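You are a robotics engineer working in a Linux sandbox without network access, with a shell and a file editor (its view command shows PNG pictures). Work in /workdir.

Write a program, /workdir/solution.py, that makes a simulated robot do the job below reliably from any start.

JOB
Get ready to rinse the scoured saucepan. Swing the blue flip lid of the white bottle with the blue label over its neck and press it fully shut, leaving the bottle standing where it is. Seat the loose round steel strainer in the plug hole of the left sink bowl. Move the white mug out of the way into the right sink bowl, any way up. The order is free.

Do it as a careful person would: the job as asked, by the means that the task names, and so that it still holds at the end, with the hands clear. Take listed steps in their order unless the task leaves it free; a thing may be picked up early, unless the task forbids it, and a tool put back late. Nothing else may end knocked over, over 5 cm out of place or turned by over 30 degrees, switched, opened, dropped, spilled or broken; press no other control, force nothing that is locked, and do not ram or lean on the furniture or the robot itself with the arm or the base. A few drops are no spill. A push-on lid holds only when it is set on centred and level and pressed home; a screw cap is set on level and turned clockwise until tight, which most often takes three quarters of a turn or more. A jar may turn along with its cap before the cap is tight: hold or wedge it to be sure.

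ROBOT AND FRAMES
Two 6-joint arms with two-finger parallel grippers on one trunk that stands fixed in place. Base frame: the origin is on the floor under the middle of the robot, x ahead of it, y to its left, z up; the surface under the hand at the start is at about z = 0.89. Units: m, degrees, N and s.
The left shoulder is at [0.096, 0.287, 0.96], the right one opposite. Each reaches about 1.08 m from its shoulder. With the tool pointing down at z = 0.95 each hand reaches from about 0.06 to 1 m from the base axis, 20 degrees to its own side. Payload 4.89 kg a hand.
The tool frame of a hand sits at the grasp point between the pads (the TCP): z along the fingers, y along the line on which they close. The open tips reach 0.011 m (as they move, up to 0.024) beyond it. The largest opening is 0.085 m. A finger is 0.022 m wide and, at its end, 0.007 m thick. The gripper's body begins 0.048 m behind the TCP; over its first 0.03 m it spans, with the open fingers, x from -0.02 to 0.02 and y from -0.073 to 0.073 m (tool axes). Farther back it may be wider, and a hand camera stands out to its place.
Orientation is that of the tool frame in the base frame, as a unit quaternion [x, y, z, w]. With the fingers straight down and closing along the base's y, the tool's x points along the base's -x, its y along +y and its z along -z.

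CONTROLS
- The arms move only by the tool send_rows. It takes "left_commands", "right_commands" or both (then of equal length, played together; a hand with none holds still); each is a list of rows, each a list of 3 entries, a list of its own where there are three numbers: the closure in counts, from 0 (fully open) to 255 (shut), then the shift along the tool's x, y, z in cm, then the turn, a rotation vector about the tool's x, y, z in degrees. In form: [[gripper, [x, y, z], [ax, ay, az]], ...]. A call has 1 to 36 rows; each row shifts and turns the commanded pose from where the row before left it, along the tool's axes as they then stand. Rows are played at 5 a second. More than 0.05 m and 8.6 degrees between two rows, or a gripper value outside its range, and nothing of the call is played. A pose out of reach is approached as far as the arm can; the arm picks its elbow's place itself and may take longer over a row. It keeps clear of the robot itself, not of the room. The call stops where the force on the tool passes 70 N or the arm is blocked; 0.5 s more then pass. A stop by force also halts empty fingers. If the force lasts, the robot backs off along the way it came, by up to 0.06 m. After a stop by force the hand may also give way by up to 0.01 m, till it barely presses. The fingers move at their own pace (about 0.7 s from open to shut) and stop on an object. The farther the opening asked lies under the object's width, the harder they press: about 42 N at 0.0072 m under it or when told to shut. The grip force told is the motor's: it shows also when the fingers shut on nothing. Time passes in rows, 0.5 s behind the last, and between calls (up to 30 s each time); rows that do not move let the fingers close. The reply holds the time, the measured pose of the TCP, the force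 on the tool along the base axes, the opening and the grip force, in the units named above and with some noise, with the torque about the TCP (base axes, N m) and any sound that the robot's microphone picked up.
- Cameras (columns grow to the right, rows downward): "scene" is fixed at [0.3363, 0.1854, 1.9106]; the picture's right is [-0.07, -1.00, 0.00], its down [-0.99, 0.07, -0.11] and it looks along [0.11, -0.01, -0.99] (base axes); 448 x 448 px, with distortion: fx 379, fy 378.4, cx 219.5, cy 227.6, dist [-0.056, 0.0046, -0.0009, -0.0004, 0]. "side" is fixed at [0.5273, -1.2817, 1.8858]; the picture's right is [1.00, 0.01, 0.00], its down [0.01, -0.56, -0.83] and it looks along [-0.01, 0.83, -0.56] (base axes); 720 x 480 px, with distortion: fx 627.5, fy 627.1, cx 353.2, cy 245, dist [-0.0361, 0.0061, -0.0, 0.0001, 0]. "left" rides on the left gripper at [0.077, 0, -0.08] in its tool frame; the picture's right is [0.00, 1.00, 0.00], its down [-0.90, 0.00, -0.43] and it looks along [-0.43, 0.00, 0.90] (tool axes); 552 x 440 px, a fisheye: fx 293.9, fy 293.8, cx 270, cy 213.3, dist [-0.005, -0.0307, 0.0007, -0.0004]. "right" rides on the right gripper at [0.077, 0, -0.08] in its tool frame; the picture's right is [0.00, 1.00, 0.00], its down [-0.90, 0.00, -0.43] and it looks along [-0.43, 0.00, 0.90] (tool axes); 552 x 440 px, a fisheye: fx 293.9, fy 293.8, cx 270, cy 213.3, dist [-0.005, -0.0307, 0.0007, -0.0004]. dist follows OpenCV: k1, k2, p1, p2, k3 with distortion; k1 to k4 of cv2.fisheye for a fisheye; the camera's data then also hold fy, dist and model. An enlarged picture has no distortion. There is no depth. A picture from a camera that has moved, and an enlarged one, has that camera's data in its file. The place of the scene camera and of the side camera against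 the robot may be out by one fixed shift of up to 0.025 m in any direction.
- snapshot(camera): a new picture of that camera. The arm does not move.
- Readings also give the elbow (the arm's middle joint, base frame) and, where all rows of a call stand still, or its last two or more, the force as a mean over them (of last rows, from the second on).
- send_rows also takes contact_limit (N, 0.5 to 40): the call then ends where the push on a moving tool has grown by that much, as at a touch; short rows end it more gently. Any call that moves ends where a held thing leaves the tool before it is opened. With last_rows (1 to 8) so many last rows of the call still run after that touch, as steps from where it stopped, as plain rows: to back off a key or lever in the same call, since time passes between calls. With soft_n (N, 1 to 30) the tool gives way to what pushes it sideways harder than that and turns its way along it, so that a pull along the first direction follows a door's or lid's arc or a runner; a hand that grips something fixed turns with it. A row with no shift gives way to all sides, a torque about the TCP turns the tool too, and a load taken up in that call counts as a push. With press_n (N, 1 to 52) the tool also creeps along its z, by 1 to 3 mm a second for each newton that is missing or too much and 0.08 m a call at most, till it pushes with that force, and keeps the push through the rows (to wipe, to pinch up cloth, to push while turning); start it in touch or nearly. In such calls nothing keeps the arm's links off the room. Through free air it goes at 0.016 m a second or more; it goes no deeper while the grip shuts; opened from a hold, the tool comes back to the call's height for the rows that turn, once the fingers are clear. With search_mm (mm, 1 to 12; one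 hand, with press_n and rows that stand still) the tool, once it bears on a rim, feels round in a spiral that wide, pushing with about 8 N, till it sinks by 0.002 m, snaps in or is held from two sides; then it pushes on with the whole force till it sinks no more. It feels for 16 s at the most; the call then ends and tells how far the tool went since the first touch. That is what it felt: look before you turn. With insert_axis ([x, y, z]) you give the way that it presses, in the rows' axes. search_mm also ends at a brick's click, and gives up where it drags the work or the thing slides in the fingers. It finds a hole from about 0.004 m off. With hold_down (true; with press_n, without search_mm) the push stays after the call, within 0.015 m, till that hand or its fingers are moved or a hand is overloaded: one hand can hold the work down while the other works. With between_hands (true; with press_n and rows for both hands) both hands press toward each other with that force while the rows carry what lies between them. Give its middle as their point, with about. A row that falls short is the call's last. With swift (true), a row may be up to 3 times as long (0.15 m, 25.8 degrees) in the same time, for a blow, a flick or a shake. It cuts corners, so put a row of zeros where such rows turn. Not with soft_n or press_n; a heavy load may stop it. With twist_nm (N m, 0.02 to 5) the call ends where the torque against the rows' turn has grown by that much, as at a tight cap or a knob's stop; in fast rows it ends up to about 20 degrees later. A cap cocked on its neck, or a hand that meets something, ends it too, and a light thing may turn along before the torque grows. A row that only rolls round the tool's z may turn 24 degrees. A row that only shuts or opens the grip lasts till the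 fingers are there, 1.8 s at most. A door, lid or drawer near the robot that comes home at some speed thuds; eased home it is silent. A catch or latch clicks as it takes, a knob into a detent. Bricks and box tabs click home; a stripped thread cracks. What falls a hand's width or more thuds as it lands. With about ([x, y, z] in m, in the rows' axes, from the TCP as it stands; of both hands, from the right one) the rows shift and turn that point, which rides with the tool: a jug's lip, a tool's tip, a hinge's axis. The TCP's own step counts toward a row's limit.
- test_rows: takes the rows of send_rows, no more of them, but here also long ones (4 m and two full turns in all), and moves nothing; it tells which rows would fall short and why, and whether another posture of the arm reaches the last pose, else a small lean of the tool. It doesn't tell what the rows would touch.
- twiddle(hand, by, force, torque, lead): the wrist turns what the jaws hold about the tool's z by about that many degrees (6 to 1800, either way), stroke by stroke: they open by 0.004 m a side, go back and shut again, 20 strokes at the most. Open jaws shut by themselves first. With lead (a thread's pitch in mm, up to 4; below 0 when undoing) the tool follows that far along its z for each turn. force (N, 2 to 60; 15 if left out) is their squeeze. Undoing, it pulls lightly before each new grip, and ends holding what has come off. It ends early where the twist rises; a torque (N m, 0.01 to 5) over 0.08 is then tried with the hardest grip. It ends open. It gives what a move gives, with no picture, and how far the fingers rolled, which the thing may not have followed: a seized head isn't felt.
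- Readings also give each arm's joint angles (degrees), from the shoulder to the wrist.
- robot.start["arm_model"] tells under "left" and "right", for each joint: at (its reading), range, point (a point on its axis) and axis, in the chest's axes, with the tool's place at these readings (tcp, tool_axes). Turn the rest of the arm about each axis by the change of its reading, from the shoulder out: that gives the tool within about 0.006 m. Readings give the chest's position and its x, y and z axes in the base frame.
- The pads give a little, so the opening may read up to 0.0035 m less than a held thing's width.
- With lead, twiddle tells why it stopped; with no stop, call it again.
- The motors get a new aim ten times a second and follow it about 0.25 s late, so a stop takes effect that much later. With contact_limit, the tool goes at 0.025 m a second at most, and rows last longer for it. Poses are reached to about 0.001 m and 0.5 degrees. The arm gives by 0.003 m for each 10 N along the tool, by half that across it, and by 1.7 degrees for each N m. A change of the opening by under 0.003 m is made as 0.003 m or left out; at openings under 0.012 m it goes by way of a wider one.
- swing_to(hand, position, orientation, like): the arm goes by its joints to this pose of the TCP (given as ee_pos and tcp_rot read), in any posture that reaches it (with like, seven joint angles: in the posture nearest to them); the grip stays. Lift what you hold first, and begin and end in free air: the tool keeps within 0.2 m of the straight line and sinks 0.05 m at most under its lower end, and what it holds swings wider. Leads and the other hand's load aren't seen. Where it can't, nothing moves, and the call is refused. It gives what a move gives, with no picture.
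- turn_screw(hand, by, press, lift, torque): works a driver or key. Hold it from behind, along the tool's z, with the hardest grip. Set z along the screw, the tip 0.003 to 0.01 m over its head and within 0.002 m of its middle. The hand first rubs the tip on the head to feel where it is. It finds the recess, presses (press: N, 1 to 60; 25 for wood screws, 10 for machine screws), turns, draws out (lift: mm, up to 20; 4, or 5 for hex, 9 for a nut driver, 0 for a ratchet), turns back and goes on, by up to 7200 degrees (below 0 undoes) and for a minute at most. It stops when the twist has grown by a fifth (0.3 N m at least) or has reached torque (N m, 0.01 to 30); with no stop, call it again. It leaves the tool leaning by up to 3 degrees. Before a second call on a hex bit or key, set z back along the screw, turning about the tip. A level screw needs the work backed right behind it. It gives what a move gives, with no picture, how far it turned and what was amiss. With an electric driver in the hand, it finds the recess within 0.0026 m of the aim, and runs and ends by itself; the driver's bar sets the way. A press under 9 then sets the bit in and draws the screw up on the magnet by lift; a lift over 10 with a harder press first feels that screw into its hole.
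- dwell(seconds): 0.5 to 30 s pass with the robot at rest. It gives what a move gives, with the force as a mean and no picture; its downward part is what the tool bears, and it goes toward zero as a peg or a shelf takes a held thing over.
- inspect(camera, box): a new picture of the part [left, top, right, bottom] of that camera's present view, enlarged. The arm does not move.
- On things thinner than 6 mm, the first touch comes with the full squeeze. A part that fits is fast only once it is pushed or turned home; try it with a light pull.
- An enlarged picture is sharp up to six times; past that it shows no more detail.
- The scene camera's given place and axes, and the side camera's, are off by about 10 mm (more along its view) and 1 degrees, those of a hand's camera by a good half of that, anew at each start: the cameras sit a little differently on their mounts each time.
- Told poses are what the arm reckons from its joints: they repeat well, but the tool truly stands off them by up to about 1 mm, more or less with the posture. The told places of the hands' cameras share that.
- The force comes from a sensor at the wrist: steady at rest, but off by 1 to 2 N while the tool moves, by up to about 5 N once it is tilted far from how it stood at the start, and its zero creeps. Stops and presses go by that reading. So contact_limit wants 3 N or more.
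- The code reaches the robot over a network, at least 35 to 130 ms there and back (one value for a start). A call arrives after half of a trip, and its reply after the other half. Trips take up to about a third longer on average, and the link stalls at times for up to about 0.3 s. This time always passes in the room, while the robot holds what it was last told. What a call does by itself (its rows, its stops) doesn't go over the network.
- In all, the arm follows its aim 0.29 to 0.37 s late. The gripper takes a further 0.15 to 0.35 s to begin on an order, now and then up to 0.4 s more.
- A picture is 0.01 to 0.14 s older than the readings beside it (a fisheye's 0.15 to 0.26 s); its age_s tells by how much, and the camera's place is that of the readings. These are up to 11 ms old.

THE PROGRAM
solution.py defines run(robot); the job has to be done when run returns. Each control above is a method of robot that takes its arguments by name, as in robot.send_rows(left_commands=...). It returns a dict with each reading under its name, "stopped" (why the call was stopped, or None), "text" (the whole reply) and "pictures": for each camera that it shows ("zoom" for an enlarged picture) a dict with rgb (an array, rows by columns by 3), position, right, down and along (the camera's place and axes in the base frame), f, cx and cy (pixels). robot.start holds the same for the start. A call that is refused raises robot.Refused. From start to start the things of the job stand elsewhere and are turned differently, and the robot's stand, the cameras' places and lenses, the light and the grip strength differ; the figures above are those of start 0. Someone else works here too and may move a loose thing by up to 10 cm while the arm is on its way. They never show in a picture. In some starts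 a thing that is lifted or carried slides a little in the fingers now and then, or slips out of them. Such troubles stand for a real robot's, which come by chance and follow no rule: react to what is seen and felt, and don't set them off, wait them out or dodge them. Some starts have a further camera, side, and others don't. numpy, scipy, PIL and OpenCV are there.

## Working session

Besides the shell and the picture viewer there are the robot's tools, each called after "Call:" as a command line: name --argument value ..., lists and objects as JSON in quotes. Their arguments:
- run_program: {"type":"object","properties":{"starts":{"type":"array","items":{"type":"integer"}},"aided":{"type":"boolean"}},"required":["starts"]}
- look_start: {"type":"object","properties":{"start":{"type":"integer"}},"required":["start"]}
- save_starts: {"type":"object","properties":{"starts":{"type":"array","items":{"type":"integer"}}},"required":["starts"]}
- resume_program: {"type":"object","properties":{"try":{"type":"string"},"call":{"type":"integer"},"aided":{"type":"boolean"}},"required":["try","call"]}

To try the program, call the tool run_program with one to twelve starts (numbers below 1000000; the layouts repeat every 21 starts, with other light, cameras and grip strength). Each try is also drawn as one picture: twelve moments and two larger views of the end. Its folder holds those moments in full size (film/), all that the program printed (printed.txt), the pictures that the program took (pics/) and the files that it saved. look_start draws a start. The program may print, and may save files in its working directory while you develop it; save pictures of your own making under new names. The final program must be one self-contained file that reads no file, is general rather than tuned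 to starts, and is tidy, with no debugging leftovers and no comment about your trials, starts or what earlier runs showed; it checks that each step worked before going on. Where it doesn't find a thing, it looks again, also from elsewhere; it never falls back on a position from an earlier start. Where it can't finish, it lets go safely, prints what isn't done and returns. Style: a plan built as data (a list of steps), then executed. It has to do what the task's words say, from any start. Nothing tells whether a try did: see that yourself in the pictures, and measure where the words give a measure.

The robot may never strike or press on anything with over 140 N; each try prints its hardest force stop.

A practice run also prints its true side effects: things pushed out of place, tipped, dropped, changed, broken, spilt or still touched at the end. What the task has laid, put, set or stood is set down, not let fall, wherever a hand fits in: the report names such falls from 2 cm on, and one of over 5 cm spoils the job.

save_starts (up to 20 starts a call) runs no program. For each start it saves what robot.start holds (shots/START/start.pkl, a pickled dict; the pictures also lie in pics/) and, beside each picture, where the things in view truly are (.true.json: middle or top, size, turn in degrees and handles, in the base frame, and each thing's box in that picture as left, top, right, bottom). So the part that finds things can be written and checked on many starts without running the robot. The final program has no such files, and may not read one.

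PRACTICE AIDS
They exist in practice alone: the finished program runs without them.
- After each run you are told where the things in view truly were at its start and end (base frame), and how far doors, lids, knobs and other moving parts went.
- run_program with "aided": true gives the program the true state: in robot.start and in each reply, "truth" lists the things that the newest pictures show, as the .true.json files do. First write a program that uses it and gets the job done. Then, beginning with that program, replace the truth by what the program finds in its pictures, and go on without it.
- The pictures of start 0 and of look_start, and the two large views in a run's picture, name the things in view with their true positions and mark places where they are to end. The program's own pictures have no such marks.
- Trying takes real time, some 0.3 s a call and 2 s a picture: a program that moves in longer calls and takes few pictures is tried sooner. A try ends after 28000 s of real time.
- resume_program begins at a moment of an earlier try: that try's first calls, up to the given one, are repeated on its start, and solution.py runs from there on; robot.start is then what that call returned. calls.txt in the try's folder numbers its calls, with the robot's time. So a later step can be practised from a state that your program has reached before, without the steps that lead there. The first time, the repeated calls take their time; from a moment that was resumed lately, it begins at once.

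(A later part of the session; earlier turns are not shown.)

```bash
        self.setbacks = 0

    # -------- getting about

    def body(self):
        hand = hand_points(max(self.arm.opening, self.arm.reading("grip_width")))
        return hand if self.load is None else np.vstack([hand, self.load.points])

    def routes(self, goal):
        """Ways from the present pose to a goal that touch nothing, the best first."""
        start, body, found = self.arm.pose, self.body(), []
        for height in (max(start[2], goal[2]), max(start[2], goal[2], TRAVEL_Z)):
            ends = [at_height(start, height), at_height(goal, height)]
            front = [np.r_[self.sink.place(np.minimum(self.sink.local(end[:3]), [-0.13, 0, height])), end[3:]] for end in ends]
            for route in ([*ends, goal], [ends[0], *front, ends[1], goal]):
                gaps = self.sink.clearance(sampled([start, *route], 0.01, 5), body)
                if gaps.min() > min(0.003, gaps[0] - 0.002):
                    found.append((round(min(gaps.min(), 0.015), 3), route))
        return [route for _, route in sorted(found, key=lambda entry: -entry[0])]

    def try_travel(self, goal):
        for route in self.routes(goal):
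            if self.arm.reaches(*route):
                self.arm.go(*route, step=0.03 if self.load is None else 0.015)
                return True
        return False

    def travel(self, goal):
        if not self.try_travel(goal):
            raise Setback("there is no clear way for the hand")

    def reachable(self, poses, merits, count=1):
        """The best of the poses that the arm can come down to."""
        found = []
        for pose in poses[np.argsort(-merits)[:min(30, np.isfinite(merits).sum())]]:
            if self.arm.reaches(at_height(pose, TRAVEL_Z), pose):
                found.append(pose)
                if len(found) == count:
                    break
        if not found:
            raise Setback("the hand does not fit in there")
        return found

    def merits(self, poses, body, enough, without=None):
        """Clearance, as far as it matters; minus infinity where the hand does not fit or the wrist can't turn so."""
        gaps = self.sink.clearance(poses, body, without)
        usable = (gaps > 0) & (poses[:, 3] >= YAW_RANGE[0]) & (poses[:, 3] <= YAW_RANGE[1])
        return np.where(usable, np.minimum(gaps, enough), -np.inf)

    def take(self, name, solid, widths, release, way_up):
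        """Shut the jaws on a thing and lift it."""
        width, pose = self.arm.jaws(0), self.arm.pose
        if not widths[0] < width < widths[1]:
            self.arm.jaws(release)
            raise Setback(f"the jaws missed the {name}")
        self.sink.solids.pop(name, None)
        self.load = Load((surface(solid) - pose[:3]) @ tool_axes(pose), release, [*way_up[::-1], pose - 0.005 * RISE])
        self.way_up = way_up
        self.climb()
        self.check_hold()

    def holding(self):
        return self.load is not None and self.arm.reading("grip_width") > 0.45 * self.load.release

    def check_hold(self):
        if not self.holding():
            raise Setback("the thing left the fingers")

    def let_go(self):
        self.arm.jaws(self.load.release)
        self.load = None

    def climb(self):
        """Leave a low place by the way that was planned for it."""
        way, self.way_up = [pose for pose in self.way_up if pose[2] > self.arm.pose[2]], []
        if way:
            try:
                self.arm.go(*way, step=0.01)
            except Setback:
                self.way_up = way
                raise

    def recover(self):
        """After a setback: put back what is still held and bring the hand out into the open."""
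        self.setbacks += 1
        self.arm.send([self.arm.row()] * 4)
        if self.holding():
            self.climb()
            way_back = self.load.way_back
            self.travel(way_back[0])
            self.way_up = way_back[::-1]
            self.arm.feel(*way_back[1:], step=0.003)
            self.let_go()
        self.load = None
        self.climb()

    # -------- looking

    def elsewhere(self):
        """A shift of the camera's stations that is different after each setback."""
        return 0.025 * heading(137.5 * self.setbacks) * min(self.setbacks, 1)

    def views(self, stations, target=None, radius=None, channel=brightness):
        """Pictures from those of the stations (place, yaw) that the hand can get to."""
        views = []
        for place, yaw in stations:
            if any(self.try_travel(self.camera.station(place + way * self.elsewhere(), yaw)) for way in (1, -1)):
                if self.arm.pose[2] > TRAVEL_Z - 0.015:
                    self.arm.jaws(WIDEST)
                views.append(self.camera.view(target, radius, channel))
        if len(views) < min(2, len(stations)):
            raise Setback("the camera could not be brought to look")
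        return views

    def look_over(self, area, channel=brightness):
        stations = [(self.sink.place((x, y, TRAVEL_Z)), self.sink.turn + yaw) for x, y, yaw in area.stations]
        if area is COUNTER or channel is blueness:
            return self.views(stations, channel=channel)
        return self.views(stations, self.sink.place((*area.middle, area.ground + 0.05)), 0.19)

    def spots(self, area, z, step=0.005):
        return self.sink.place(lattice(*(around(middle, half, step) for middle, half in zip(area.middle, area.half)), z))

    def confirm(self, name, shape, pose, radius, least, channel=brightness):
        """A last look from close by; gives the small level shift from where the thing was thought to be."""
        view = self.camera.view(pose[:3], radius, channel)
        guesses = lattice(around(pose[0], 0.012, 0.002), around(pose[1], 0.012, 0.002), *pose[2:])
        seen, mark = fit(shape, [view], guesses, 0.001 * (np.arange(len(pose)) < 2), 0.002)
        if mark < least or np.linalg.norm(seen - pose) > 0.004:
            raise Setback(f"the {name} is not where it was")
        return (seen - pose)[:3]

    # -------- finding the sink

    def make_room(self):
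        pose = self.spare_arm.pose
        self.spare_arm.go(np.r_[min(pose[0], 0.4), pose[1], SPARE_ARM_REST[2:]], SPARE_ARM_REST)

    def sight_hole(self, view, guess):
        guesses = lattice(around(guess[0], 0.04, 0.003), around(guess[1], 0.04, 0.003), FLOOR_Z)
        hole, mark = fit(hole_outline, [view], guesses, [0.002, 0.002, 0.005], 0.004, 0.0006)
        if mark < 0.5:
            raise Setback("the right plug hole is not to be seen")
        return view, (hole - view.position) @ view.axes

    def survey(self):
        """Find the sink by its plug holes, and calibrate the camera on the right one from high up and from close by."""
        self.camera.correction = np.zeros(8)
        self.arm.go(at_height(self.arm.pose, OVERVIEW[2]), OVERVIEW + np.r_[2 * self.elsewhere(), 0, 0, 0])
        self.arm.jaws(WIDEST)
        guesses = lattice(around(0.57, 0.2, 0.007), around(-0.1, 0.2, 0.007), around(0, 12, 1))
        pair, mark = fit(hole_pair_outline, [self.camera.view()], guesses, [0.004, 0.004, 0.5], 0.012, 0.01)
        if mark < 0.25:
            raise Setback("the sink is not to be seen")
        hole = np.r_[pair[:2], FLOOR_Z]
        self.sink, sightings = Sink(hole, pair[2]), []
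        high = [((-0.08, 0.2, 0.37), -90), ((-0.18, 0, 0.34), -50), ((-0.02, -0.02, 0.37), 110)]
        low = [((0.015, -0.06, 0.09), 110), ((-0.1, -0.02, 0.09), 25), ((-0.05, 0.07, 0.09), -60)]
        for stations in (high, low):
            views = self.views([(hole + offset, yaw) for offset, yaw in stations], hole, 0.1 if stations is high else 0.065)
            sightings += [self.sight_hole(view, hole) for view in views]
            hole = self.camera.calibrate(sightings, hole)
            self.sink.anchor(hole, hole + HOLE_SPACING * heading(self.sink.turn + 90))
            if stations is high:
                self.spot_cap()

    def study_left_bowl(self):
        """Measure the left plug hole, the saucepan and the glass; gives the pictures."""
        views = self.look_over(LEFT_BOWL)
        guesses = lattice(*(around(v, 0.035, 0.003) for v in self.sink.left_hole[:2]), FLOOR_Z)
        hole, hole_mark = fit(hole_outline, views, guesses, [0.002, 0.002, 0], 0.004)
        spots = self.spots(LEFT_BOWL, FLOOR_Z)
        pan, pan_mark = fit(pan_outline, views, spots, [0.003, 0.003, 0])
        pan, handle_mark = fit(pan_handle_outline, views, lattice(*pan[:2], np.arange(0, 360, 1.5)), [0, 0, 1])
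        glass, glass_mark = fit(glass_outline, views, spots, [0.003, 0.003, 0])
        if hole_mark > 0.3 and abs(np.linalg.norm(hole - self.sink.right_hole) - HOLE_SPACING) < 0.005:
            self.sink.anchor(self.sink.right_hole, hole)
            self.sink.measured = True
        self.sink.solids["pan"] = pan_solid(pan)
        self.sink.solids["glass"] = [post(glass, GLASS_TOP_Z, 0.027), post(glass, GLASS_TOP_Z - 0.045, 0.0295)]
        if min(pan_mark, handle_mark, glass_mark) < 0.25:
            raise Setback("the saucepan and the glass are not to be made out")
        return views

    # -------- the flip lid

    def spot_cap(self):
        """Roughly, where the blue cap is and how its lid stands."""
        views = self.look_over(RIGHT_BOWL, blueness)
        spots = self.spots(RIGHT_BOWL, CAP_TOP_Z, 0.004)
        core = spots[:, None] + 0.015 * spokes(UP, 8) - CAP_HEIGHT / 2 * UP
        blue = sum(np.nan_to_num(view.shades(core)).mean(1) for view in views)
        guesses = np.vstack([lattice(*spot, np.arange(0, 360, 15), np.arange(0, 151, 15)) for spot in spots[np.argsort(-blue)[:25]]])
        cap, mark = fit(flip_cap_outline, views, guesses, [0.002, 0.002, 0.002, 6, 6], fine=0.002)
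        if mark < 0.35:
            raise Setback("the bottle's cap is not to be seen")
        self.sink.solids["bottle"] = bottle_solid(cap)
        self.cap = cap

    def find_cap(self):
        """Measure the cap from both ends of its hinge and from the front; search for it if it is no longer there."""
        for searched in (False, True):
            if searched:
                self.spot_cap()
            cap = self.cap
            yaws = sorted((cap[3] + turn + 180) % 360 - 180 for turn in (-90, 0, 90))
            yaws = yaws[::-1] if self.arm.pose[3] > yaws[1] else yaws
            stations = [(np.r_[cap[:2], TRAVEL_Z] - 0.13 * heading(yaw), yaw) for yaw in yaws]
            views = self.views(stations, (cap[:3] + lid_centre(cap)) / 2, 0.065, blueness)
            guesses = lattice(around(cap[0], 0.004, 0.002), around(cap[1], 0.004, 0.002), CAP_TOP_Z,
                              around(cap[3], 8, 8), np.arange(0, 151, 5))
            cap, mark = fit(flip_cap_outline, views, guesses, [0.001, 0.001, 0.001, 3, 3], 0.003)
            if mark > 0.5:
                self.sink.solids["bottle"] = bottle_solid(cap)
                self.cap = cap
                return cap
        raise Setback("the bottle's cap is not to be made out")

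    def lid_is_shut(self):
        return self.find_cap()[4] < 3

    def shut_lid(self):
        """With the fingers together, lead the lid round its hinge from behind, then press on it till it clicks."""
        cap = self.find_cap()
        hinge, back = lid_axes(cap)[0], heading(cap[3])
        angles = np.arange(155 - max(cap[4], 0), 156, 4)
        arc = LID_REACH * heading(angles)[:, :2] + np.column_stack([np.full(len(angles), 0.007), 0.012 * np.maximum(angles / 90 - 2, -1)])
        behind, over = arc[0] + [0.013, 0], [-0.024, 0.018]
        track = np.array([[behind[0], 0.07], behind, *arc, over] if cap[4] > 15 else [[over[0], 0.07], over])
        tips = hinge + track[:, :1] * back + track[:, 1:] * UP
        strokes = np.array([tool_pose(tips, np.tile(turning(cap[3] + side) @ FINGERS_DOWN, (len(tips), 1, 1)), fingertip_reach(0) * UP)
                            for side in (90, -90)])
        bottle = self.sink.solids.pop("bottle")
        merits = np.array([self.merits(stroke, hand_points(0), 0.01).min() for stroke in strokes])
        self.sink.solids["bottle"] = bottle
        if not np.isfinite(merits).any():
            raise Setback("the hand does not fit behind the lid")
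        stroke = strokes[np.argmax(merits)]
        self.arm.jaws(0)
        self.travel(stroke[0])
        self.confirm("bottle", flip_cap_outline, cap, 0.07, 0.3, blueness)
        self.way_up = [at_height(stroke[0], TRAVEL_Z)]
        if self.arm.feel(stroke[1], step=0.005):
            raise Setback("something is in the way behind the lid")
        self.way_up = []
        self.arm.go(*stroke[1:], step=0.004)
        try:
            if not self.arm.feel(stroke[-1] - 0.016 * RISE, step=0.001):
                raise Setback("the lid is not under the fingers")
            clicked = any(self.arm.press(force) for force in (10, 20, 30, 40, 50))
        finally:
            self.arm.back_off(0.06)
        self.sink.solids["bottle"] = bottle_solid(np.r_[cap[:4], 0])
        if not clicked and cap[4] >= 3:
            raise Setback("the lid did not click")

    # -------- loose things

    def search(self, name, shape, areas, resting, least):
        """Look over the areas in turn for a round thing that rests as it should, then for one that lies anyhow."""
        self.sink.solids.pop(name, None)
        seen = []
        for area in areas:
            views = self.study_left_bowl() if area is LEFT_BOWL else self.look_over(area)
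            spots = self.spots(area, area.ground + resting)
            pose, mark = fit(shape, views, np.hstack([spots, np.tile(UP, (len(spots), 1))]), [0.003, 0.003, 0.002, 0, 0, 0])
            if mark > least:
                return pose, views
            seen.append((area, views))
        raise Setback(f"the {name} is not to be seen")

    def find_mug(self, areas):
        mug, views = self.search("mug", mug_outline, areas, MUG_HEIGHT / 2, 0.5)
        axis = unit(mug[3:6])
        guesses = np.array([np.r_[mug[:3], way * axis, out] for way in (1, -1) for out in spokes(axis, 120)])
        marks = score(mug_handle_outline, guesses, views, 0.002)
        handle = guesses[marks.argmax(), 6:] if marks.max() > 0.2 else None
        self.sink.solids["mug"] = mug_solid(mug, handle)
        return mug

    def in_right_bowl(self, mug):
        return self.sink.inside(RIGHT_BOWL, mug[:3]) > MUG_RADIUS and mug[2] < FLOOR_Z + 0.06

    def mug_is_moved(self):
        return self.in_right_bowl(self.find_mug([RIGHT_BOWL]))

    def mug_grasp(self, mug, opening):
        """The clearest grasp across the mug's body, from above."""
        axis = unit(mug[3:6])
        across = np.repeat(spokes(axis, 72), 7, axis=0)
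        pitch = Rotation.from_rotvec(across * np.tile(around(0, 24, 8), 72)[:, None], degrees=True)
        fingers = pitch.apply(unit(across * across[:, 2:] - UP))
        grasps = tool_pose(mug[:3] + 0.0185 * axis[2] * axis, np.stack([np.cross(across, fingers), across, fingers], -1))
        grasps = grasps[tilt(-fingers) < 40]
        merits = np.min([self.merits(grasps + rise * RISE, hand_points(opening), 0.012, "mug") for rise in (0, 0.03, 0.06)], 0)
        return self.reachable(grasps, merits - 2e-4 * np.hypot(*grasps[:, 4:].T) - 2e-5 * np.abs(grasps[:, 3]))[0]

    def mug_berth(self, mug, grasp, body):
        """The tool pose that sets the held mug down on the right bowl's floor, clear of the bottle and the plug hole."""
        lowest = surface(self.sink.solids["mug"][:1])[:, 2].min()
        spots = self.spots(RIGHT_BOWL, FLOOR_Z + mug[2] - lowest, 0.015)
        spots = spots[(self.sink.inside(RIGHT_BOWL, spots) > 0.075) & (np.hypot(*(spots - self.sink.right_hole).T[:2]) > 0.095)]
        in_tool = (mug[:3] - grasp[:3]) @ tool_axes(grasp)
        berths = np.vstack([tool_pose(spot, turning(around(0, 150, 30)) @ tool_axes(grasp), in_tool) for spot in spots])
        merits = np.min([self.merits(berths + rise * RISE, body, 0.025, "mug") for rise in (0.025, 0.09, 0.155)], 0)
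        merits = np.minimum(merits, self.merits(berths, hand_points(WIDEST), 0.015) + 0.01)
        effort = 0.02 * np.linalg.norm(berths[:, :3] - grasp[:3], axis=1) + 4e-5 * np.abs(berths[:, 3] - grasp[3])
        return self.reachable(berths, merits - effort)[0]

    def move_mug(self):
        mug = self.find_mug([LEFT_BOWL, RIGHT_BOWL, COUNTER])
        if self.in_right_bowl(mug):
            return
        opening, solid = 2 * MUG_RADIUS + 0.011, self.sink.solids["mug"]
        grasp = self.mug_grasp(mug, opening)
        body = np.vstack([hand_points(opening), (surface(solid) - grasp[:3]) @ tool_axes(grasp)])
        berth = self.mug_berth(mug, grasp, body)
        carry_z = berth[2] + RIM_Z - FLOOR_Z + 0.03
        way, _ = self.sink.way_out(grasp, body, carry_z, "mug")
        hover = at_height(way[-1], grasp[2] + 0.07)

        self.arm.jaws(opening)
        self.travel(max(way[-1], hover, key=lambda pose: pose[2]))
        self.way_up = [*way, self.arm.pose]
        self.arm.go(hover, step=0.02)
        shift = np.r_[self.confirm("mug", mug_outline, mug, 0.08, 0.3), 0, 0, 0]
        if self.arm.feel(*(pose + shift for pose in [*way[-2::-1], grasp]), step=0.004):
            raise Setback("something is in the way of the mug")
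        self.take("mug", solid, (2 * MUG_RADIUS - 0.005, 2 * MUG_RADIUS + 0.005), opening, [pose + shift for pose in way])

        self.travel(at_height(berth, carry_z))
        self.way_up = [self.arm.pose]
        self.arm.go(berth + 0.045 * RISE, step=0.012)
        self.check_hold()
        if not self.arm.feel(berth - 0.02 * RISE):
            raise Setback("the mug did not meet the bowl's floor")
        self.let_go()
        self.climb()

    # -------- the strainer

    def find_strainer(self, areas):
        strainer, _ = self.search("strainer", strainer_outline, areas, STRAINER_HEIGHT, 0.4)
        self.sink.solids["strainer"] = strainer_solid(strainer)
        return strainer

    def seat(self):
        return np.r_[self.sink.left_hole + (STRAINER_HEIGHT - HOLE_DEPTH) * UP, UP]

    def strainer_is_seated(self):
        seat = self.seat()
        stations = [(self.sink.place((x, y, TRAVEL_Z)), self.sink.turn + yaw) for x, y, yaw in LEFT_BOWL.stations[1:]]
        views = self.views(stations, seat[:3], 0.06)
        guesses = lattice(around(seat[0], 0.01, 0.002), around(seat[1], 0.01, 0.002), around(seat[2], 0.01, 0.005), *UP)
        strainer, mark = fit(strainer_outline, views, guesses, [0.001, 0.001, 0.002, 0.04, 0.04, 0], 0.002)
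        return mark > 0.35 and np.linalg.norm(strainer[:3] - seat[:3]) < 0.005 and tilt(strainer[3:6]) < 8

    def plan_seating(self, knob, opening):
        """The tool pose that holds the strainer in its seat with the most room round the hand, and the way out of it."""
        seat, hand = self.seat(), hand_points(opening)
        leans = lattice(around(0, 18, 4.5), around(0, 18, 4.5))
        options = np.array([np.r_[0, 0, 0, yaw, lean] for yaw in np.arange(*YAW_RANGE, 10) for lean in leans if np.hypot(*lean) < 20])
        for spread in (None, [0, 0, 0, 4, 2, 2]):
            if spread:
                options = np.repeat(options, 40, axis=0) + np.random.default_rng(0).normal(size=(400, 6)) * spread
            poses = tool_pose(seat[:3], tool_axes(options), knob)
            merits = np.min([self.merits(poses + rise * RISE, hand[hand[:, 2] < -0.01], 0.012, "strainer") for rise in (0, 0.015)], 0)
            merits -= 1e-4 * np.hypot(*poses[:, 4:].T)
            options = poses[np.argsort(-merits)[:10]]
        plans = []
        for pose in self.reachable(poses, merits, 4):
            rim = (surface(strainer_solid(seat)) - pose[:3]) @ tool_axes(pose)
            plans.append((pose, *self.sink.way_out(pose, np.vstack([hand, rim]), COUNTER_Z + 0.06, "strainer")))
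        pose, way, gap = max(plans, key=lambda plan: plan[2])
        if gap < 0:
            raise Setback("the left plug hole is covered")
        return pose, way

    def seat_strainer(self):
        """Take the strainer by its knob with the hand leaning as it must at the plug hole, and lower it in."""
        knob, opening, release = np.array([0, 0, 0.0175]), 0.025, 0.0185
        self.study_left_bowl()
        seated, way_in = self.plan_seating(knob, release)
        strainer = self.find_strainer([COUNTER, LEFT_BOWL, RIGHT_BOWL])
        solid, turns = strainer_solid(strainer), around(0, 180, 15)
        grasps = tool_pose(strainer[:3], tipping(strainer[3:6]) @ turning(turns) @ tool_axes(seated), knob)
        merits = np.min([self.merits(grasps + rise * RISE, hand_points(opening), 0.008, "strainer") for rise in (0, 0.03)], 0)
        grasp = self.reachable(grasps, merits - 1e-5 * np.abs(grasps[:, 3] - seated[3]))[0]
        body = np.vstack([hand_points(opening), (surface(solid) - grasp[:3]) @ tool_axes(grasp)])
        way, _ = self.sink.way_out(grasp, body, way_in[-1][2], "strainer")

        self.arm.jaws(opening)
        self.travel(way[-1])
        self.way_up = way
        self.arm.go(way[-2], step=0.02)
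        shift = np.r_[self.confirm("strainer", strainer_outline, strainer, 0.055, 0.25), 0, 0, 0]
        self.arm.feel(*(pose + shift for pose in [*way[-3::-1], grasp - 0.005 * RISE]), force=3)
        if abs(self.arm.pose[2] - grasp[2]) > 0.0045:
            raise Setback("the fingers did not get down beside the strainer's knob")
        self.take("strainer", solid, (0.009, 0.016), release, [pose + shift for pose in way])

        self.travel(way_in[-1])
        self.way_up = way_in
        self.check_hold()
        if self.arm.feel(*way_in[-2::-1], step=0.005):
            raise Setback("something is in the way of the plug hole")
        self.arm.feel(seated - 0.008 * RISE)
        if self.arm.pose[2] > seated[2] + 0.012:
            raise Setback("the strainer did not go down into the plug hole")
        self.let_go()
        self.climb()

    def withdraw(self):
        self.travel(OVERVIEW)


E
cat > dev/src/60_plan.py <<'E'
# ---------------------------------------------------------------- the plan

Step = namedtuple("Step", "name act check essential", defaults=(None, False))

PLAN = [
    Step("move the right arm aside", Job.make_room, essential=True),
    Step("find the sink", Job.survey, essential=True),
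    Step("shut the bottle's flip lid", Job.shut_lid, Job.lid_is_shut),
    Step("move the mug into the right bowl", Job.move_mug, Job.mug_is_moved),
    Step("seat the strainer in the left plug hole", Job.seat_strainer, Job.strainer_is_seated),
    Step("take the hand clear", Job.withdraw),
]


def attempt(robot, job, step):
    """Carry a step out till its check holds; true if it does."""
    for _ in range(ATTEMPTS):
        try:
            step.act(job)
            if step.check is None or step.check(job):
                return True
            raise Setback("its check does not hold")
        except (Setback, robot.Refused) as trouble:
            print(f"{step.name}: {trouble}")
        for _ in range(3):
            try:
                job.recover()
                break
            except (Setback, robot.Refused) as trouble:
                print(f"backing out: {trouble}")
    return False


def run(robot):
    job, undone = Job(robot), []
    for index, step in enumerate(PLAN):
        if not attempt(robot, job, step):
            undone += PLAN[index:] if step.essential else [step]
            if step.essential:
                break
    print("Not done: " + "; ".join(step.name for step in undone) if undone else "All done.")
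E
cat > dev/wrap.py <<'E'


# ---- development wrapper
import pickle as _pk, time as _t, sys as _sys
np.set_printoptions(precision=4,suppress=True,linewidth=200)
_LOG=[]; _OUT=open('trace.txt','w'); _print=print; _T0=_t.time(); _NOW=[0]
def _tr(*a): _print(_NOW[0],*a,file=_OUT,flush=True)
def print(*a): _print(*a); _tr('PRINT',*a)
_fit=fit
def fit(shape,views,*a,**k):
    t=_t.time(); p,m=_fit(shape,views,*a,**k); _tr('fit',_sys._getframe(1).f_code.co_name,shape.__name__,[v.n for v in views],p,round(m,2),'%.1fs'%(_t.time()-t)); return p,m
_vi=View.__init__
def _vinit(s,picture,tool,correction,channel=brightness):
    _vi(s,picture,tool,correction,channel); s.n=len(_LOG); _LOG.append(dict(tag=channel.__name__[:2],cam='',pic=picture,tool=tool,corr=correction.copy(),truth=dict(_Spy.truth)))
View.__init__=_vinit
def _spy(cls,name,show=lambda s,r:r):
    f=getattr(cls,name)
    def g(s,*a,**k):
        t=_t.time(); r=f(s,*a,**k); _tr(name,show(s,r),'%.1fs'%(_t.time()-t)); return r
    setattr(cls,name,g)
_spy(Camera,'calibrate',lambda s,r:(r,s.correction[:3]*1000,np.degrees(s.correction[3:])))
_spy(Sink,'way_out',lambda s,r:(r[0][0],r[0][-1]-r[0][0],round(float(r[1]),4)))
_spy(Job,'reachable',lambda s,r:r[0])
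class _Spy:
    truth={}; seen={}
    def __init__(s,r): s.r=r; s.start=r.start; s.Refused=r.Refused
    def __getattr__(s,n):
        def f(**k):
            r=getattr(s.r,n)(**k); out=[]; _NOW[0]=r.get('time',_NOW[0])
            for t in r.get('truth',[]):
                _Spy.truth[t['name']]=t
                if t['name'] in('cream cleaner','mug','sink strainer','saucepan','drinking glass','cream cleaner flip lid'):
                    cur=np.r_[t['centre'],t.get('yaw',t.get('now'))/1000,t.get('tilt',0)/1000]
                    if np.abs(cur-s.seen.get(t['name'],cur)).max()>0.0015: out.append(f"{t['name'][-8:]} {t['centre']} y{cur[3]*1000:.0f} t{cur[4]*1000:.0f}")
                    if out or t['name'] not in s.seen: s.seen[t['name']]=cur
            ex={a:b for a,b in r.items() if not a.startswith(('left_','right_','chest','every')) and a not in('text','pictures','truth','time','stopped')}
            if n=='send_rows' and (out or r['stopped'] or ex or len(k)>1): _tr('   ',np.array(r['left_ee_pos']),'w',r['left_grip_width'],r['left_contact_force'],{a:b for a,b in k.items() if 'comm' not in a} or '',(r['stopped'] or '')[-45:],ex or '',*out)
            elif out: _tr('   ',n,*out)
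            return r
        return f
_run=run
def run(robot):
    try: _run(_Spy(robot))
    finally: _pk.dump(_LOG,open('log.pkl','wb')); _tr('real',_t.time()-_T0,'cpu',_t.process_time())
E
cat > dev/mk.sh <<'E'
#!/bin/bash
cd /workdir; cat dev/src/*.py > dev/sol.py; cat dev/sol.py "$@" > solution.py; python3 -m py_compile solution.py && wc -l dev/sol.py; rm -rf __pycache__
E
chmod +x dev/mk.sh; dev/mk.sh dev/wrap.py
cat > dev/v5.py <<'E'
import sys,time; sys.path.insert(0,'dev')
from show import *
from sol import *
np.set_printoptions(precision=4,suppress=True,linewidth=170)
def tool(e): return tool_pose(np.array(e['state']['left_ee_pos']),Rotation.from_quat(e['state']['left_tcp_rot']).as_matrix())
M=pickle.load(open('dev/M.pkl','rb'))
for s in M:
    L=pickle.load(open(f'runs/012_start{s}/log.pkl','rb')); t=time.time()
    v=View(L[0]['pic'],tool(L[0]),np.zeros(8))
    G=lattice(around(0.57, 0.2, 0.007), around(-0.1, 0.2, 0.007), around(0, 12, 1))
    p,m=fit(hole_pair_outline,[v],G,[.004,.004,.5],.012,.01); print(s,p,m,time.time()-t,fit(hole_pair_outline,[v],G[np.hypot(*(G-p).T[:2])>.04],[.004,.004,.5],.012,.01))
    G=lattice(around(0.57, 0.2, 0.005), around(-0.1, 0.2, 0.005), FLOOR_Z)
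    p,m=fit(hole_outline,[v],G,[.003,.003,.005]); print('  single',p,m,fit(hole_outline,[v],G[np.hypot(*(G-p).T[:2])>.04],[.003,.003,.005]))
    K=[View(L[i]['pic'],tool(L[i]),np.r_[M[s][:6],0,0],blueness) for i in(2,4,6)]; cap=np.r_[M[s][6:8]+[.056,.131],0,0]
    print('  ',fit(flip_cap_outline,K,lattice(around(cap[0], 0.004, 0.002), around(cap[1], 0.004, 0.002), CAP_TOP_Z,around(cap[3], 8, 8), np.arange(0, 151, 5)),[0.001, 0.001, 0.001, 3, 3], 0.003))
E
python3 dev/v5.py
```

```text
1073 dev/sol.py
9 [ 0.5791 -0.1042 -0.1975] 0.8398945974955083 1.4649772644042969 (array([ 0.4931, -0.2251, -5.4125]), np.float64(0.592634974962058))
  single [ 0.5867 -0.1109  0.7581] 0.9316653662435711 (array([0.6713, 0.007 , 0.7638]), np.float64(0.4305688107099748))
   (array([  0.64  ,   0.0192,   0.9807,   0.2951, 120.0866]), np.float64(0.7916580492246892))
13 [ 0.577 -0.113 -1.23 ] 0.8567822909607643 1.228294849395752 (array([ 0.4873, -0.2333, -6.5339]), np.float64(0.5790565670521334))
  single [ 0.5836 -0.1205  0.7574] 0.9759840759594454 (array([0.6604, 0.0029, 0.7815]), np.float64(0.39204892691253024))
   (array([  0.6377,   0.0194,   0.978 ,   0.1703, 123.1084]), np.float64(0.6233795442338009))
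14 [ 0.5351 -0.0586  0.229 ] 0.6302046249771215 1.2806634902954102 (array([ 0.4498, -0.1789, -4.5269]), np.float64(0.5641628281588938))
  single [ 0.5427 -0.0625  0.7508] 0.9332329055786591 (array([0.7546, 0.0132, 0.7643]), np.float64(0.5514818652401826))
   (array([  0.5903,   0.0699,   0.9783,  -0.0477, 121.1523]), np.float64(0.7656917837257508))
17 [ 0.5832 -0.113  -0.5572] 0.8739513976964324 1.2257370948791504 (array([ 0.4946, -0.2324, -5.6982]), np.float64(0.5775877585364119))
  single [ 0.5889 -0.1211  0.7609] 0.9667490897038332 (array([0.6627, 0.0067, 0.7885]), np.float64(0.3966784718598131))
   (array([  0.6402,   0.0191,   0.9789,   0.7978, 119.8417]), np.float64(0.5170586327369276))
21 [ 0.5825 -0.1232  0.638 ] 0.8453989323712812 1.2336480617523193 (array([ 0.4965, -0.2447, -4.6746]), np.float64(0.5587122161738742))
  single [ 0.5884 -0.1257  0.7615] 0.9809994798307619 (array([ 0.6778, -0.0123,  0.7541]), np.float64(0.3960748511438177))
   (array([  0.6409,   0.0201,   0.9823,   0.6802, 120.3391]), np.float64(0.7055216249403099))
22 [ 0.5267 -0.1103 -0.1367] 0.8258736574057989 1.215104103088379 (array([ 0.425 , -0.2306, -5.9628]), np.float64(0.5745361856703388))
  single [ 0.5308 -0.1155  0.7615] 0.9857496098730714 (array([ 0.6749, -0.0181,  0.7847]), np.float64(0.3943746748942261))
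   (array([  0.589 ,   0.0202,   0.9807,   0.5728, 121.3985]), np.float64(0.7195527367910457))
```

```bash
cd /workdir && ls dev dev/src runs && cat dev/mk.sh && cat dev/src/00_head.py dev/src/10_vision.py dev/src/20_shapes.py
```

```text
dev:
M.pkl
a.png
arm.py
b.png
c.png
cal1.py
col.py
col2.py
col3.py
d.png
e1.py
e2.py
e3.py
e4.py
e5.py
e6.py
e7.py
e8.py
e9.py
ed.py
geo.py
lib0.py
m0.npy
m1.py
m2.py
mk.sh
mont.py
show.py
sol.py
src
t2.py
table.py
v1.py
v2.py
v3.py
v4.py
v5.py
wrap.py

dev/src:
00_head.py
10_vision.py
20_shapes.py
30_space.py
40_arm.py
50_job.py
60_plan.py

runs:
003_start0
004_start0
005_start0
006_start0
007_start0
008_start0
009_start0
009_start1
009_start2
009_start3
010_start3
011_start10
011_start11
011_start12
011_start13
011_start14
011_start15
011_start4
011_start5
011_start6
011_start7
011_start8
011_start9
012_start13
012_start14
012_start17
012_start21
012_start22
012_start9
#!/bin/bash
cd /workdir; cat dev/src/*.py > dev/sol.py; cat dev/sol.py "$@" > solution.py; python3 -m py_compile solution.py && wc -l dev/sol.py; rm -rf __pycache__
"""Get the sink ready: shut the bottle's flip lid, move the mug to the right bowl, seat the strainer in the left one.

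The left hand does all the work. It finds things by matching their outlines to the edges in several pictures of its
camera, which it first calibrates on a plug hole, and picks grasps and paths by their clearance from what it has found.

Lengths are in metres and angles in degrees. A tool pose is [x, y, z, yaw, lean_x, lean_y]: fingers down, turned by
yaw, with the wrist leaning toward (lean_x, lean_y). A round thing's pose is its centre followed by its axis.
"""
from collections import namedtuple
from functools import cached_property

import cv2
import numpy as np
from scipy.optimize import least_squares
from scipy.spatial.transform import Rotation

UP = np.array([0.0, 0.0, 1.0])
RISE = np.array([0.0, 0.0, 1.0, 0.0, 0.0, 0.0])
FINGERS_DOWN = np.diag([-1.0, 1.0, -1.0])
WIDEST = 0.085
YAW_RANGE = (-150, 125)
TRAVEL_Z = 1.12
SPARE_ARM_REST = np.array([0.33, -0.50, 1.15, 0, 0, 0])
OVERVIEW = np.array([0.45, 0.15, 1.15, 0, 0, 0])
ATTEMPTS = 5

# The sink unit, in its own frame: from the left plug hole, x to the back and y to the left; z is the base's.
FLOOR_Z, RIM_Z, COUNTER_Z = 0.773, 0.895, 0.900
HOLE_RADIUS, HOLE_SPACING, HOLE_DEPTH = 0.0412, 0.496, 0.024
BOWL_HALF, BOWL_CORNER, BOWL_FILLET = np.array([0.1565, 0.171]), 0.09, 0.02
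SIDE_WALL_Y = 0.215
TAP = [((0.149, -0.254, 0.89), (0.149, -0.254, 1.0), 0.026), ((0.149, -0.254, 0.92), (0.020, -0.062, 1.054), 0.012),
       ((0.018, -0.058, 1.008), (0.018, -0.058, 1.056), 0.014), ((0.149, -0.254, 0.99), (0.081, -0.325, 1.01), 0.011)]

# Where to look for things: the middle and half size, the height of the ground, and camera stations (x, y, yaw).
Area = namedtuple("Area", "middle half ground stations")
LEFT_BOWL = Area((0.0075, -0.064), (0.125, 0.14), FLOOR_Z, ((-0.084, -0.15, 20), (-0.114, 0.03, -45), (0.02, 0.03, -120)))
RIGHT_BOWL = Area((0.0075, -0.436), (0.125, 0.14), FLOOR_Z, ((-0.11, -0.34, -40), (-0.12, -0.48, 10), (0.03, -0.54, 100)))
COUNTER = Area((-0.22, -0.08), (0.075, 0.26), COUNTER_Z, ((-0.22, 0.01, -80), (-0.17, -0.2, 100)))

# Sizes of the things.
CAP_RADIUS, CAP_HEIGHT, CAP_TOP_Z = 0.0198, 0.013, FLOOR_Z + 0.205
LID_THICKNESS, LID_REACH, HINGE_RISE = 0.009, 0.0424, 0.002
MUG_RADIUS, MUG_HEIGHT = 0.0338, 0.081
STRAINER_RADIUS, STRAINER_HEIGHT = 0.0369, 0.0185
PAN_TOP_Z, GLASS_TOP_Z = FLOOR_Z + 0.089, FLOOR_Z + 0.112


class Setback(Exception):
    """Something did not go as expected; the step starts over with a new look."""


# ---------------------------------------------------------------- geometry

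def unit(vectors):
    return vectors / (np.linalg.norm(vectors, axis=-1, keepdims=True) + 1e-12)


def heading(degrees):
    """Level unit vectors at these azimuths."""
    angle = np.radians(degrees)
    return np.stack([np.cos(angle), np.sin(angle), np.zeros_like(angle)], -1)


def azimuth(vectors):
    return np.degrees(np.arctan2(vectors[..., 1], vectors[..., 0]))


def tilt(vectors):
    return np.degrees(np.arccos(np.clip(unit(vectors)[..., 2], -1, 1)))


def around(middle, half, step):
    return middle + step * np.arange(-round(half / step), round(half / step) + 1)


def lattice(*values):
    """Every combination of the values, one to a row."""
    return np.stack(np.meshgrid(*values, indexing="ij"), -1).reshape(-1, len(values)).astype(float)


def spokes(axes, count):
    """Unit vectors all round each axis."""
    first = unit(np.cross(axes, [0.36, 0.48, 0.8]))[..., None, :]
    circle = heading(np.arange(count) * 360 / count)
    return first * circle[:, :1] + np.cross(axes[..., None, :], first) * circle[:, 1:2]


def tipping(axes):
    """The shortest turns that take the vertical to these axes."""
    return Rotation.from_rotvec(unit(np.cross(UP, axes)) * tilt(axes)[..., None], degrees=True).as_matrix()


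def turning(yaw):
    return Rotation.from_rotvec(np.asarray(yaw)[..., None] * UP, degrees=True).as_matrix()


def tool_axes(poses):
    lean = Rotation.from_rotvec(poses[..., 4:6] @ [[0, 1, 0], [-1, 0, 0]], degrees=True).as_matrix()
    return lean @ turning(poses[..., 3]) @ FINGERS_DOWN


def tool_pose(point, axes, in_tool=(0, 0, 0)):
    """The poses with these axes that bring a point of the tool to a point in space."""
    wrist = -axes[..., 2]
    yaw = azimuth(np.einsum("...ji,...j", tipping(wrist), -axes[..., 0]))
    return np.concatenate([point - axes @ in_tool, yaw[..., None], unit(wrist[..., :2]) * tilt(wrist)[..., None]], -1)


def at_height(pose, z):
    return pose + (z - pose[..., 2:3]) * RISE


def sampled(waypoints, step, turn):
    """Poses along the waypoints, at most a step and a turn apart."""
    poses = [waypoints[0]]
    for start, end in zip(waypoints, waypoints[1:]):
        change = end - start
        count = max(np.linalg.norm(change[:3]) / step, (abs(change[3]) + np.linalg.norm(change[4:])) / turn)
        poses += list(np.linspace(start, end, int(count) + 2)[1:])
    return np.array(poses)


# ---------------------------------------------------------------- matching outlines to pictures

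def brightness(rgb):
    return rgb.mean(-1)


def blueness(rgb):
    red, _, blue = np.moveaxis(cv2.GaussianBlur(rgb, (0, 0), 1.2), -1, 0)
    return 100 * (blue - red > 0.14 * (blue + red + 20)).astype(np.float32)


class View:
    """A picture of the hand camera that tells how well an outline in space lies on its edges."""

    DIRECTIONS = 12

    def __init__(self, picture, tool, correction, channel=brightness):
        self.picture, self.tool = picture, tool
        self.shade = cv2.GaussianBlur(channel(picture["rgb"].astype(np.float32)), (0, 0), 1.2)
        self.correct(correction)

    def correct(self, correction):
        """Shift and turn the camera on its mount, then tip the whole tool in the plane of the arm and across it."""
        told = np.array([self.picture[key] for key in ("right", "down", "along")]).T
        sag = Rotation.from_rotvec(turning(arm_bearing(self.tool)) @ [*correction[6:8], 0]).as_matrix()
        self.position = self.tool[:3] + sag @ (self.picture["position"] + told @ correction[:3] - self.tool[:3])
        self.axes = sag @ told @ Rotation.from_rotvec(correction[3:6]).as_matrix()

    def pixels(self, points):
        return project(self.picture, (points - self.position) @ self.axes)

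    def read(self, image, pixels, *layer):
        """The image's values at the pixels, NaN outside of it."""
        height, width = image.shape[-2:]
        u, v = np.rint(np.moveaxis(pixels, -1, 0)).astype(int)
        inside = (u >= 0) & (u < width) & (v >= 0) & (v < height)
        return np.where(inside, image[(*layer, v * inside, u * inside)], np.nan)

    def shades(self, points):
        return self.read(self.shade, self.pixels(points))

    @cached_property
    def edge_distance(self):
        """For each direction, the distance in pixels to the nearest sharp edge that runs that way."""
        dx, dy = (cv2.Sobel(self.shade, cv2.CV_32F, *order, scale=8) for order in ((1, 0), (0, 1)))
        slope = np.hypot(dx, dy)
        floor = max(35.0, 220 * float(np.percentile(np.abs(cv2.Laplacian(self.shade, cv2.CV_32F)), 45)))
        edges = cv2.Canny(dx.astype(np.int16), dy.astype(np.int16), floor, 2 * floor, L2gradient=True) > 0
        edges &= slope > 1.2 * cv2.GaussianBlur(slope, (0, 0), 3)
        direction = np.arctan2(dx, -dy) / np.pi * self.DIRECTIONS
        layers = [edges & ((direction - k + 1) % self.DIRECTIONS < 2) for k in range(self.DIRECTIONS)]
        return np.array([cv2.distanceTransform((~layer).astype(np.uint8), cv2.DIST_L2, 3) for layer in layers])

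    def match(self, points, tangents, tolerance):
        """Per point, up to 1 on an edge along its tangent; edges across it count against it."""
        pixels = self.pixels(points)
        run = self.pixels(points + 0.001 * tangents) - pixels
        direction = np.rint(np.arctan2(run[..., 1], run[..., 0]) / np.pi * self.DIRECTIONS).astype(int)
        reach = np.maximum(2.0, tolerance * self.picture["f"] / np.linalg.norm(points - self.position, axis=-1))
        along, across = (np.fmax(0, 1 - (np.minimum(self.read(self.edge_distance, pixels, k % self.DIRECTIONS), reach) / reach) ** 2)
                         for k in (direction, direction + self.DIRECTIONS // 2))
        return along - 0.5 * across


def project(lens, points):
    """Pixels of points that are given in the camera's axes."""
    if lens.get("model") == "fisheye":
        radius = np.hypot(points[..., 0], points[..., 1]) + 1e-9
        angle = np.minimum(np.arctan2(radius, points[..., 2]), 1.45)
        scale = angle * np.polyval([*lens["dist"][::-1], 1], angle ** 2) / radius
    else:
        scale = 1 / np.maximum(points[..., 2], 1e-3)
    return points[..., :2] * scale[..., None] * [lens["f"], lens.get("fy", lens["f"])] + [lens["cx"], lens["cy"]]


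def score(shape, poses, views, tolerance):
    """The share of a shape's outline that lies on edges, for each pose."""
    total = np.zeros(len(poses))
    for first in range(0, len(poses), 2000):
        for view in views:
            points, tangents, weights = shape(poses[first:first + 2000], view.position)
            total[first:first + 2000] += (view.match(points, tangents, tolerance) * weights).sum(1) / weights.sum(1)
    return total / len(views)


def fit(shape, views, guesses, spread, coarse=0.005, fine=0.001, keep=30):
    """Climb from the most promising guesses to the pose whose outline matches best; gives it and its score."""
    random = np.random.default_rng(0)
    poses, marks = guesses, score(shape, guesses, views, coarse)
    rounds = 14
    for tolerance, width, count in zip(np.geomspace(coarse, fine, rounds), np.geomspace(1, 0.15 * fine / coarse, rounds),
                                       np.geomspace(keep, 1.5, rounds).astype(int)):
        parents = poses[np.argsort(-marks)[:count]]
        steps = random.normal(size=(len(parents), max(30, 200 // len(parents)), poses.shape[1])) * spread * width
        steps[:, 0] = 0
        brood = parents[:, None] + steps
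        marks = score(shape, brood.reshape(-1, poses.shape[1]), views, tolerance).reshape(brood.shape[:2])
        poses, marks = brood[np.arange(len(brood)), marks.argmax(1)], marks.max(1)
    return poses[marks.argmax()], marks.max()


def ring(centres, axes, radius, count=32, weight=1.0):
    axes = np.broadcast_to(axes, centres.shape)
    out = spokes(axes, count)
    return centres[:, None] + radius * out, np.cross(axes[:, None], out), np.full(out.shape[:2], weight)


def line(starts, ends, count=8, weight=1.0):
    points = starts[:, None] + np.linspace(0, 1, count)[:, None] * (ends - starts)[:, None]
    return points, np.broadcast_to(unit(ends - starts)[:, None], points.shape), np.ones(points.shape[:2]) * weight


def joined(*outlines):
    return tuple(np.concatenate(parts, 1) for parts in zip(*outlines))


def drum(centres, axes, radius, length, eye, behind=1.0):
    """What the eye sees of a cylinder's edges; all but the near end weigh `behind`."""
    sight = unit(eye - centres)
    near = axes * np.where((axes * sight).sum(1, keepdims=True) < 0, -length / 2, length / 2)
    far_points, far_tangents, _ = ring(centres - near, axes, radius)
    visible = ((far_points - (centres - near)[:, None]) * (eye - far_points)).sum(-1) > 0
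    side = radius * unit(np.cross(axes, sight))
    weight = behind * visible.any(1, keepdims=True) * np.linalg.norm(np.cross(near, sight), axis=1, keepdims=True) / radius
    return joined(ring(centres + near, axes, radius), (far_points, far_tangents, behind * visible),
                  *(line(centres + way * side - 0.85 * near, centres + way * side + 0.85 * near, 8, weight) for way in (1, -1)))


# ---------------------------------------------------------------- outlines of the things

def level(poses, z):
    return np.column_stack([poses[:, :2], np.full(len(poses), z)])


def hole_outline(poses, eye):
    return ring(poses, UP, HOLE_RADIUS, 48)


def hole_pair_outline(poses, eye):
    """Poses are the right hole's x and y and the turn of the sink."""
    right = level(poses, FLOOR_Z)
    return joined(ring(right, UP, HOLE_RADIUS), ring(right + HOLE_SPACING * heading(poses[:, 2] + 90), UP, HOLE_RADIUS))


def pan_outline(poses, eye):
    return ring(level(poses, PAN_TOP_Z), UP, 0.077, 48)


def pan_handle_outline(poses, eye):
    """Poses are the pan's x and y and the azimuth of its handle."""
    out, side = heading(poses[:, 2]), 0.0102 * heading(poses[:, 2] + 90)
    root, end = level(poses, FLOOR_Z + 0.039) + 0.115 * out, level(poses, FLOOR_Z + 0.019) + 0.215 * out
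    return joined(line(root + side, end + side, 12), line(root - side, end - side, 12))


def glass_outline(poses, eye):
    return joined(ring(level(poses, GLASS_TOP_Z - 0.002), UP, 0.0252), ring(level(poses, FLOOR_Z + 0.001), UP, 0.0295))


def lid_axes(poses):
    """The hinge, the way from it along the lid, and the lid's normal.

    Poses are the top of the cap, the azimuth of the hinge from there, and how far the lid is open.
    """
    back, angle = heading(poses[..., 3]), np.radians(poses[..., 4:5])
    hinge = poses[..., :3] + CAP_RADIUS * back + HINGE_RISE * UP
    return hinge, UP * np.sin(angle) - back * np.cos(angle), UP * np.cos(angle) + back * np.sin(angle)


def lid_centre(poses):
    hinge, along, normal = lid_axes(poses)
    return hinge + CAP_RADIUS * along + (LID_THICKNESS / 2 - HINGE_RISE) * normal


def flip_cap_outline(poses, eye):
    """The silhouette of the cap and its lid together."""
    parts = [(poses[:, :3] - CAP_HEIGHT / 2 * UP, np.tile(UP, (len(poses), 1)), CAP_HEIGHT),
             (lid_centre(poses), lid_axes(poses)[2], LID_THICKNESS)]
    points, tangents, weights = joined(*(drum(centres, axes, CAP_RADIUS, length, eye) for centres, axes, length in parts))
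    for centres, axes, length in parts:
        weights = weights * ~pierces(eye, points, centres, axes, CAP_RADIUS - 0.0005, length - 0.001)
    return points, tangents, weights


def pierces(eye, points, centres, axes, radius, length):
    """Whether the lines of sight through the points go through the cylinders."""
    start, ray, axes = (eye - centres)[:, None], points - eye, axes[:, None]
    height, climb = (start * axes).sum(-1), (ray * axes).sum(-1) + 1e-12
    start, ray = start - height[..., None] * axes, ray - climb[..., None] * axes
    ends = np.sort([(way * length / 2 - height) / climb for way in (1, -1)], axis=0)
    nearest = np.clip(-(start * ray).sum(-1) / ((ray * ray).sum(-1) + 1e-12), *ends)
    return np.linalg.norm(start + nearest[..., None] * ray, axis=-1) < radius


def mug_outline(poses, eye):
    return drum(poses[:, :3], unit(poses[:, 3:6]), MUG_RADIUS, MUG_HEIGHT - 0.001, eye, behind=0.5)


def mug_handle_outline(poses, eye):
    """Poses are the mug's centre, its axis toward its base, and the way its handle points."""
    axes, out = unit(poses[:, None, 3:6]), unit(poses[:, None, 6:9])
    cos, sin = heading(np.linspace(-80, 80, 12)).T[:2, :, None]
    bow = poses[:, None, :3] + out * (MUG_RADIUS + 0.028 * cos) + axes * (0.025 * sin - 0.011 * cos)
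    side = 0.0058 * np.cross(axes, out)
    return joined(*((bow + way * side, unit(np.gradient(bow, axis=1)), np.ones(bow.shape[:2])) for way in (1, -1)))


def strainer_outline(poses, eye):
    """The rim and the slots; the centre is in the plane of the rim, at the top of the knob."""
    centres, axes = poses[:, :3], unit(poses[:, 3:6])
    out = spokes(axes, 24)
    slots = (centres - 0.007 * axes)[:, None] + 0.021 * out, out, np.full(out.shape[:2], 0.6)
    return joined(ring(centres, axes, STRAINER_RADIUS, 40), slots)
```

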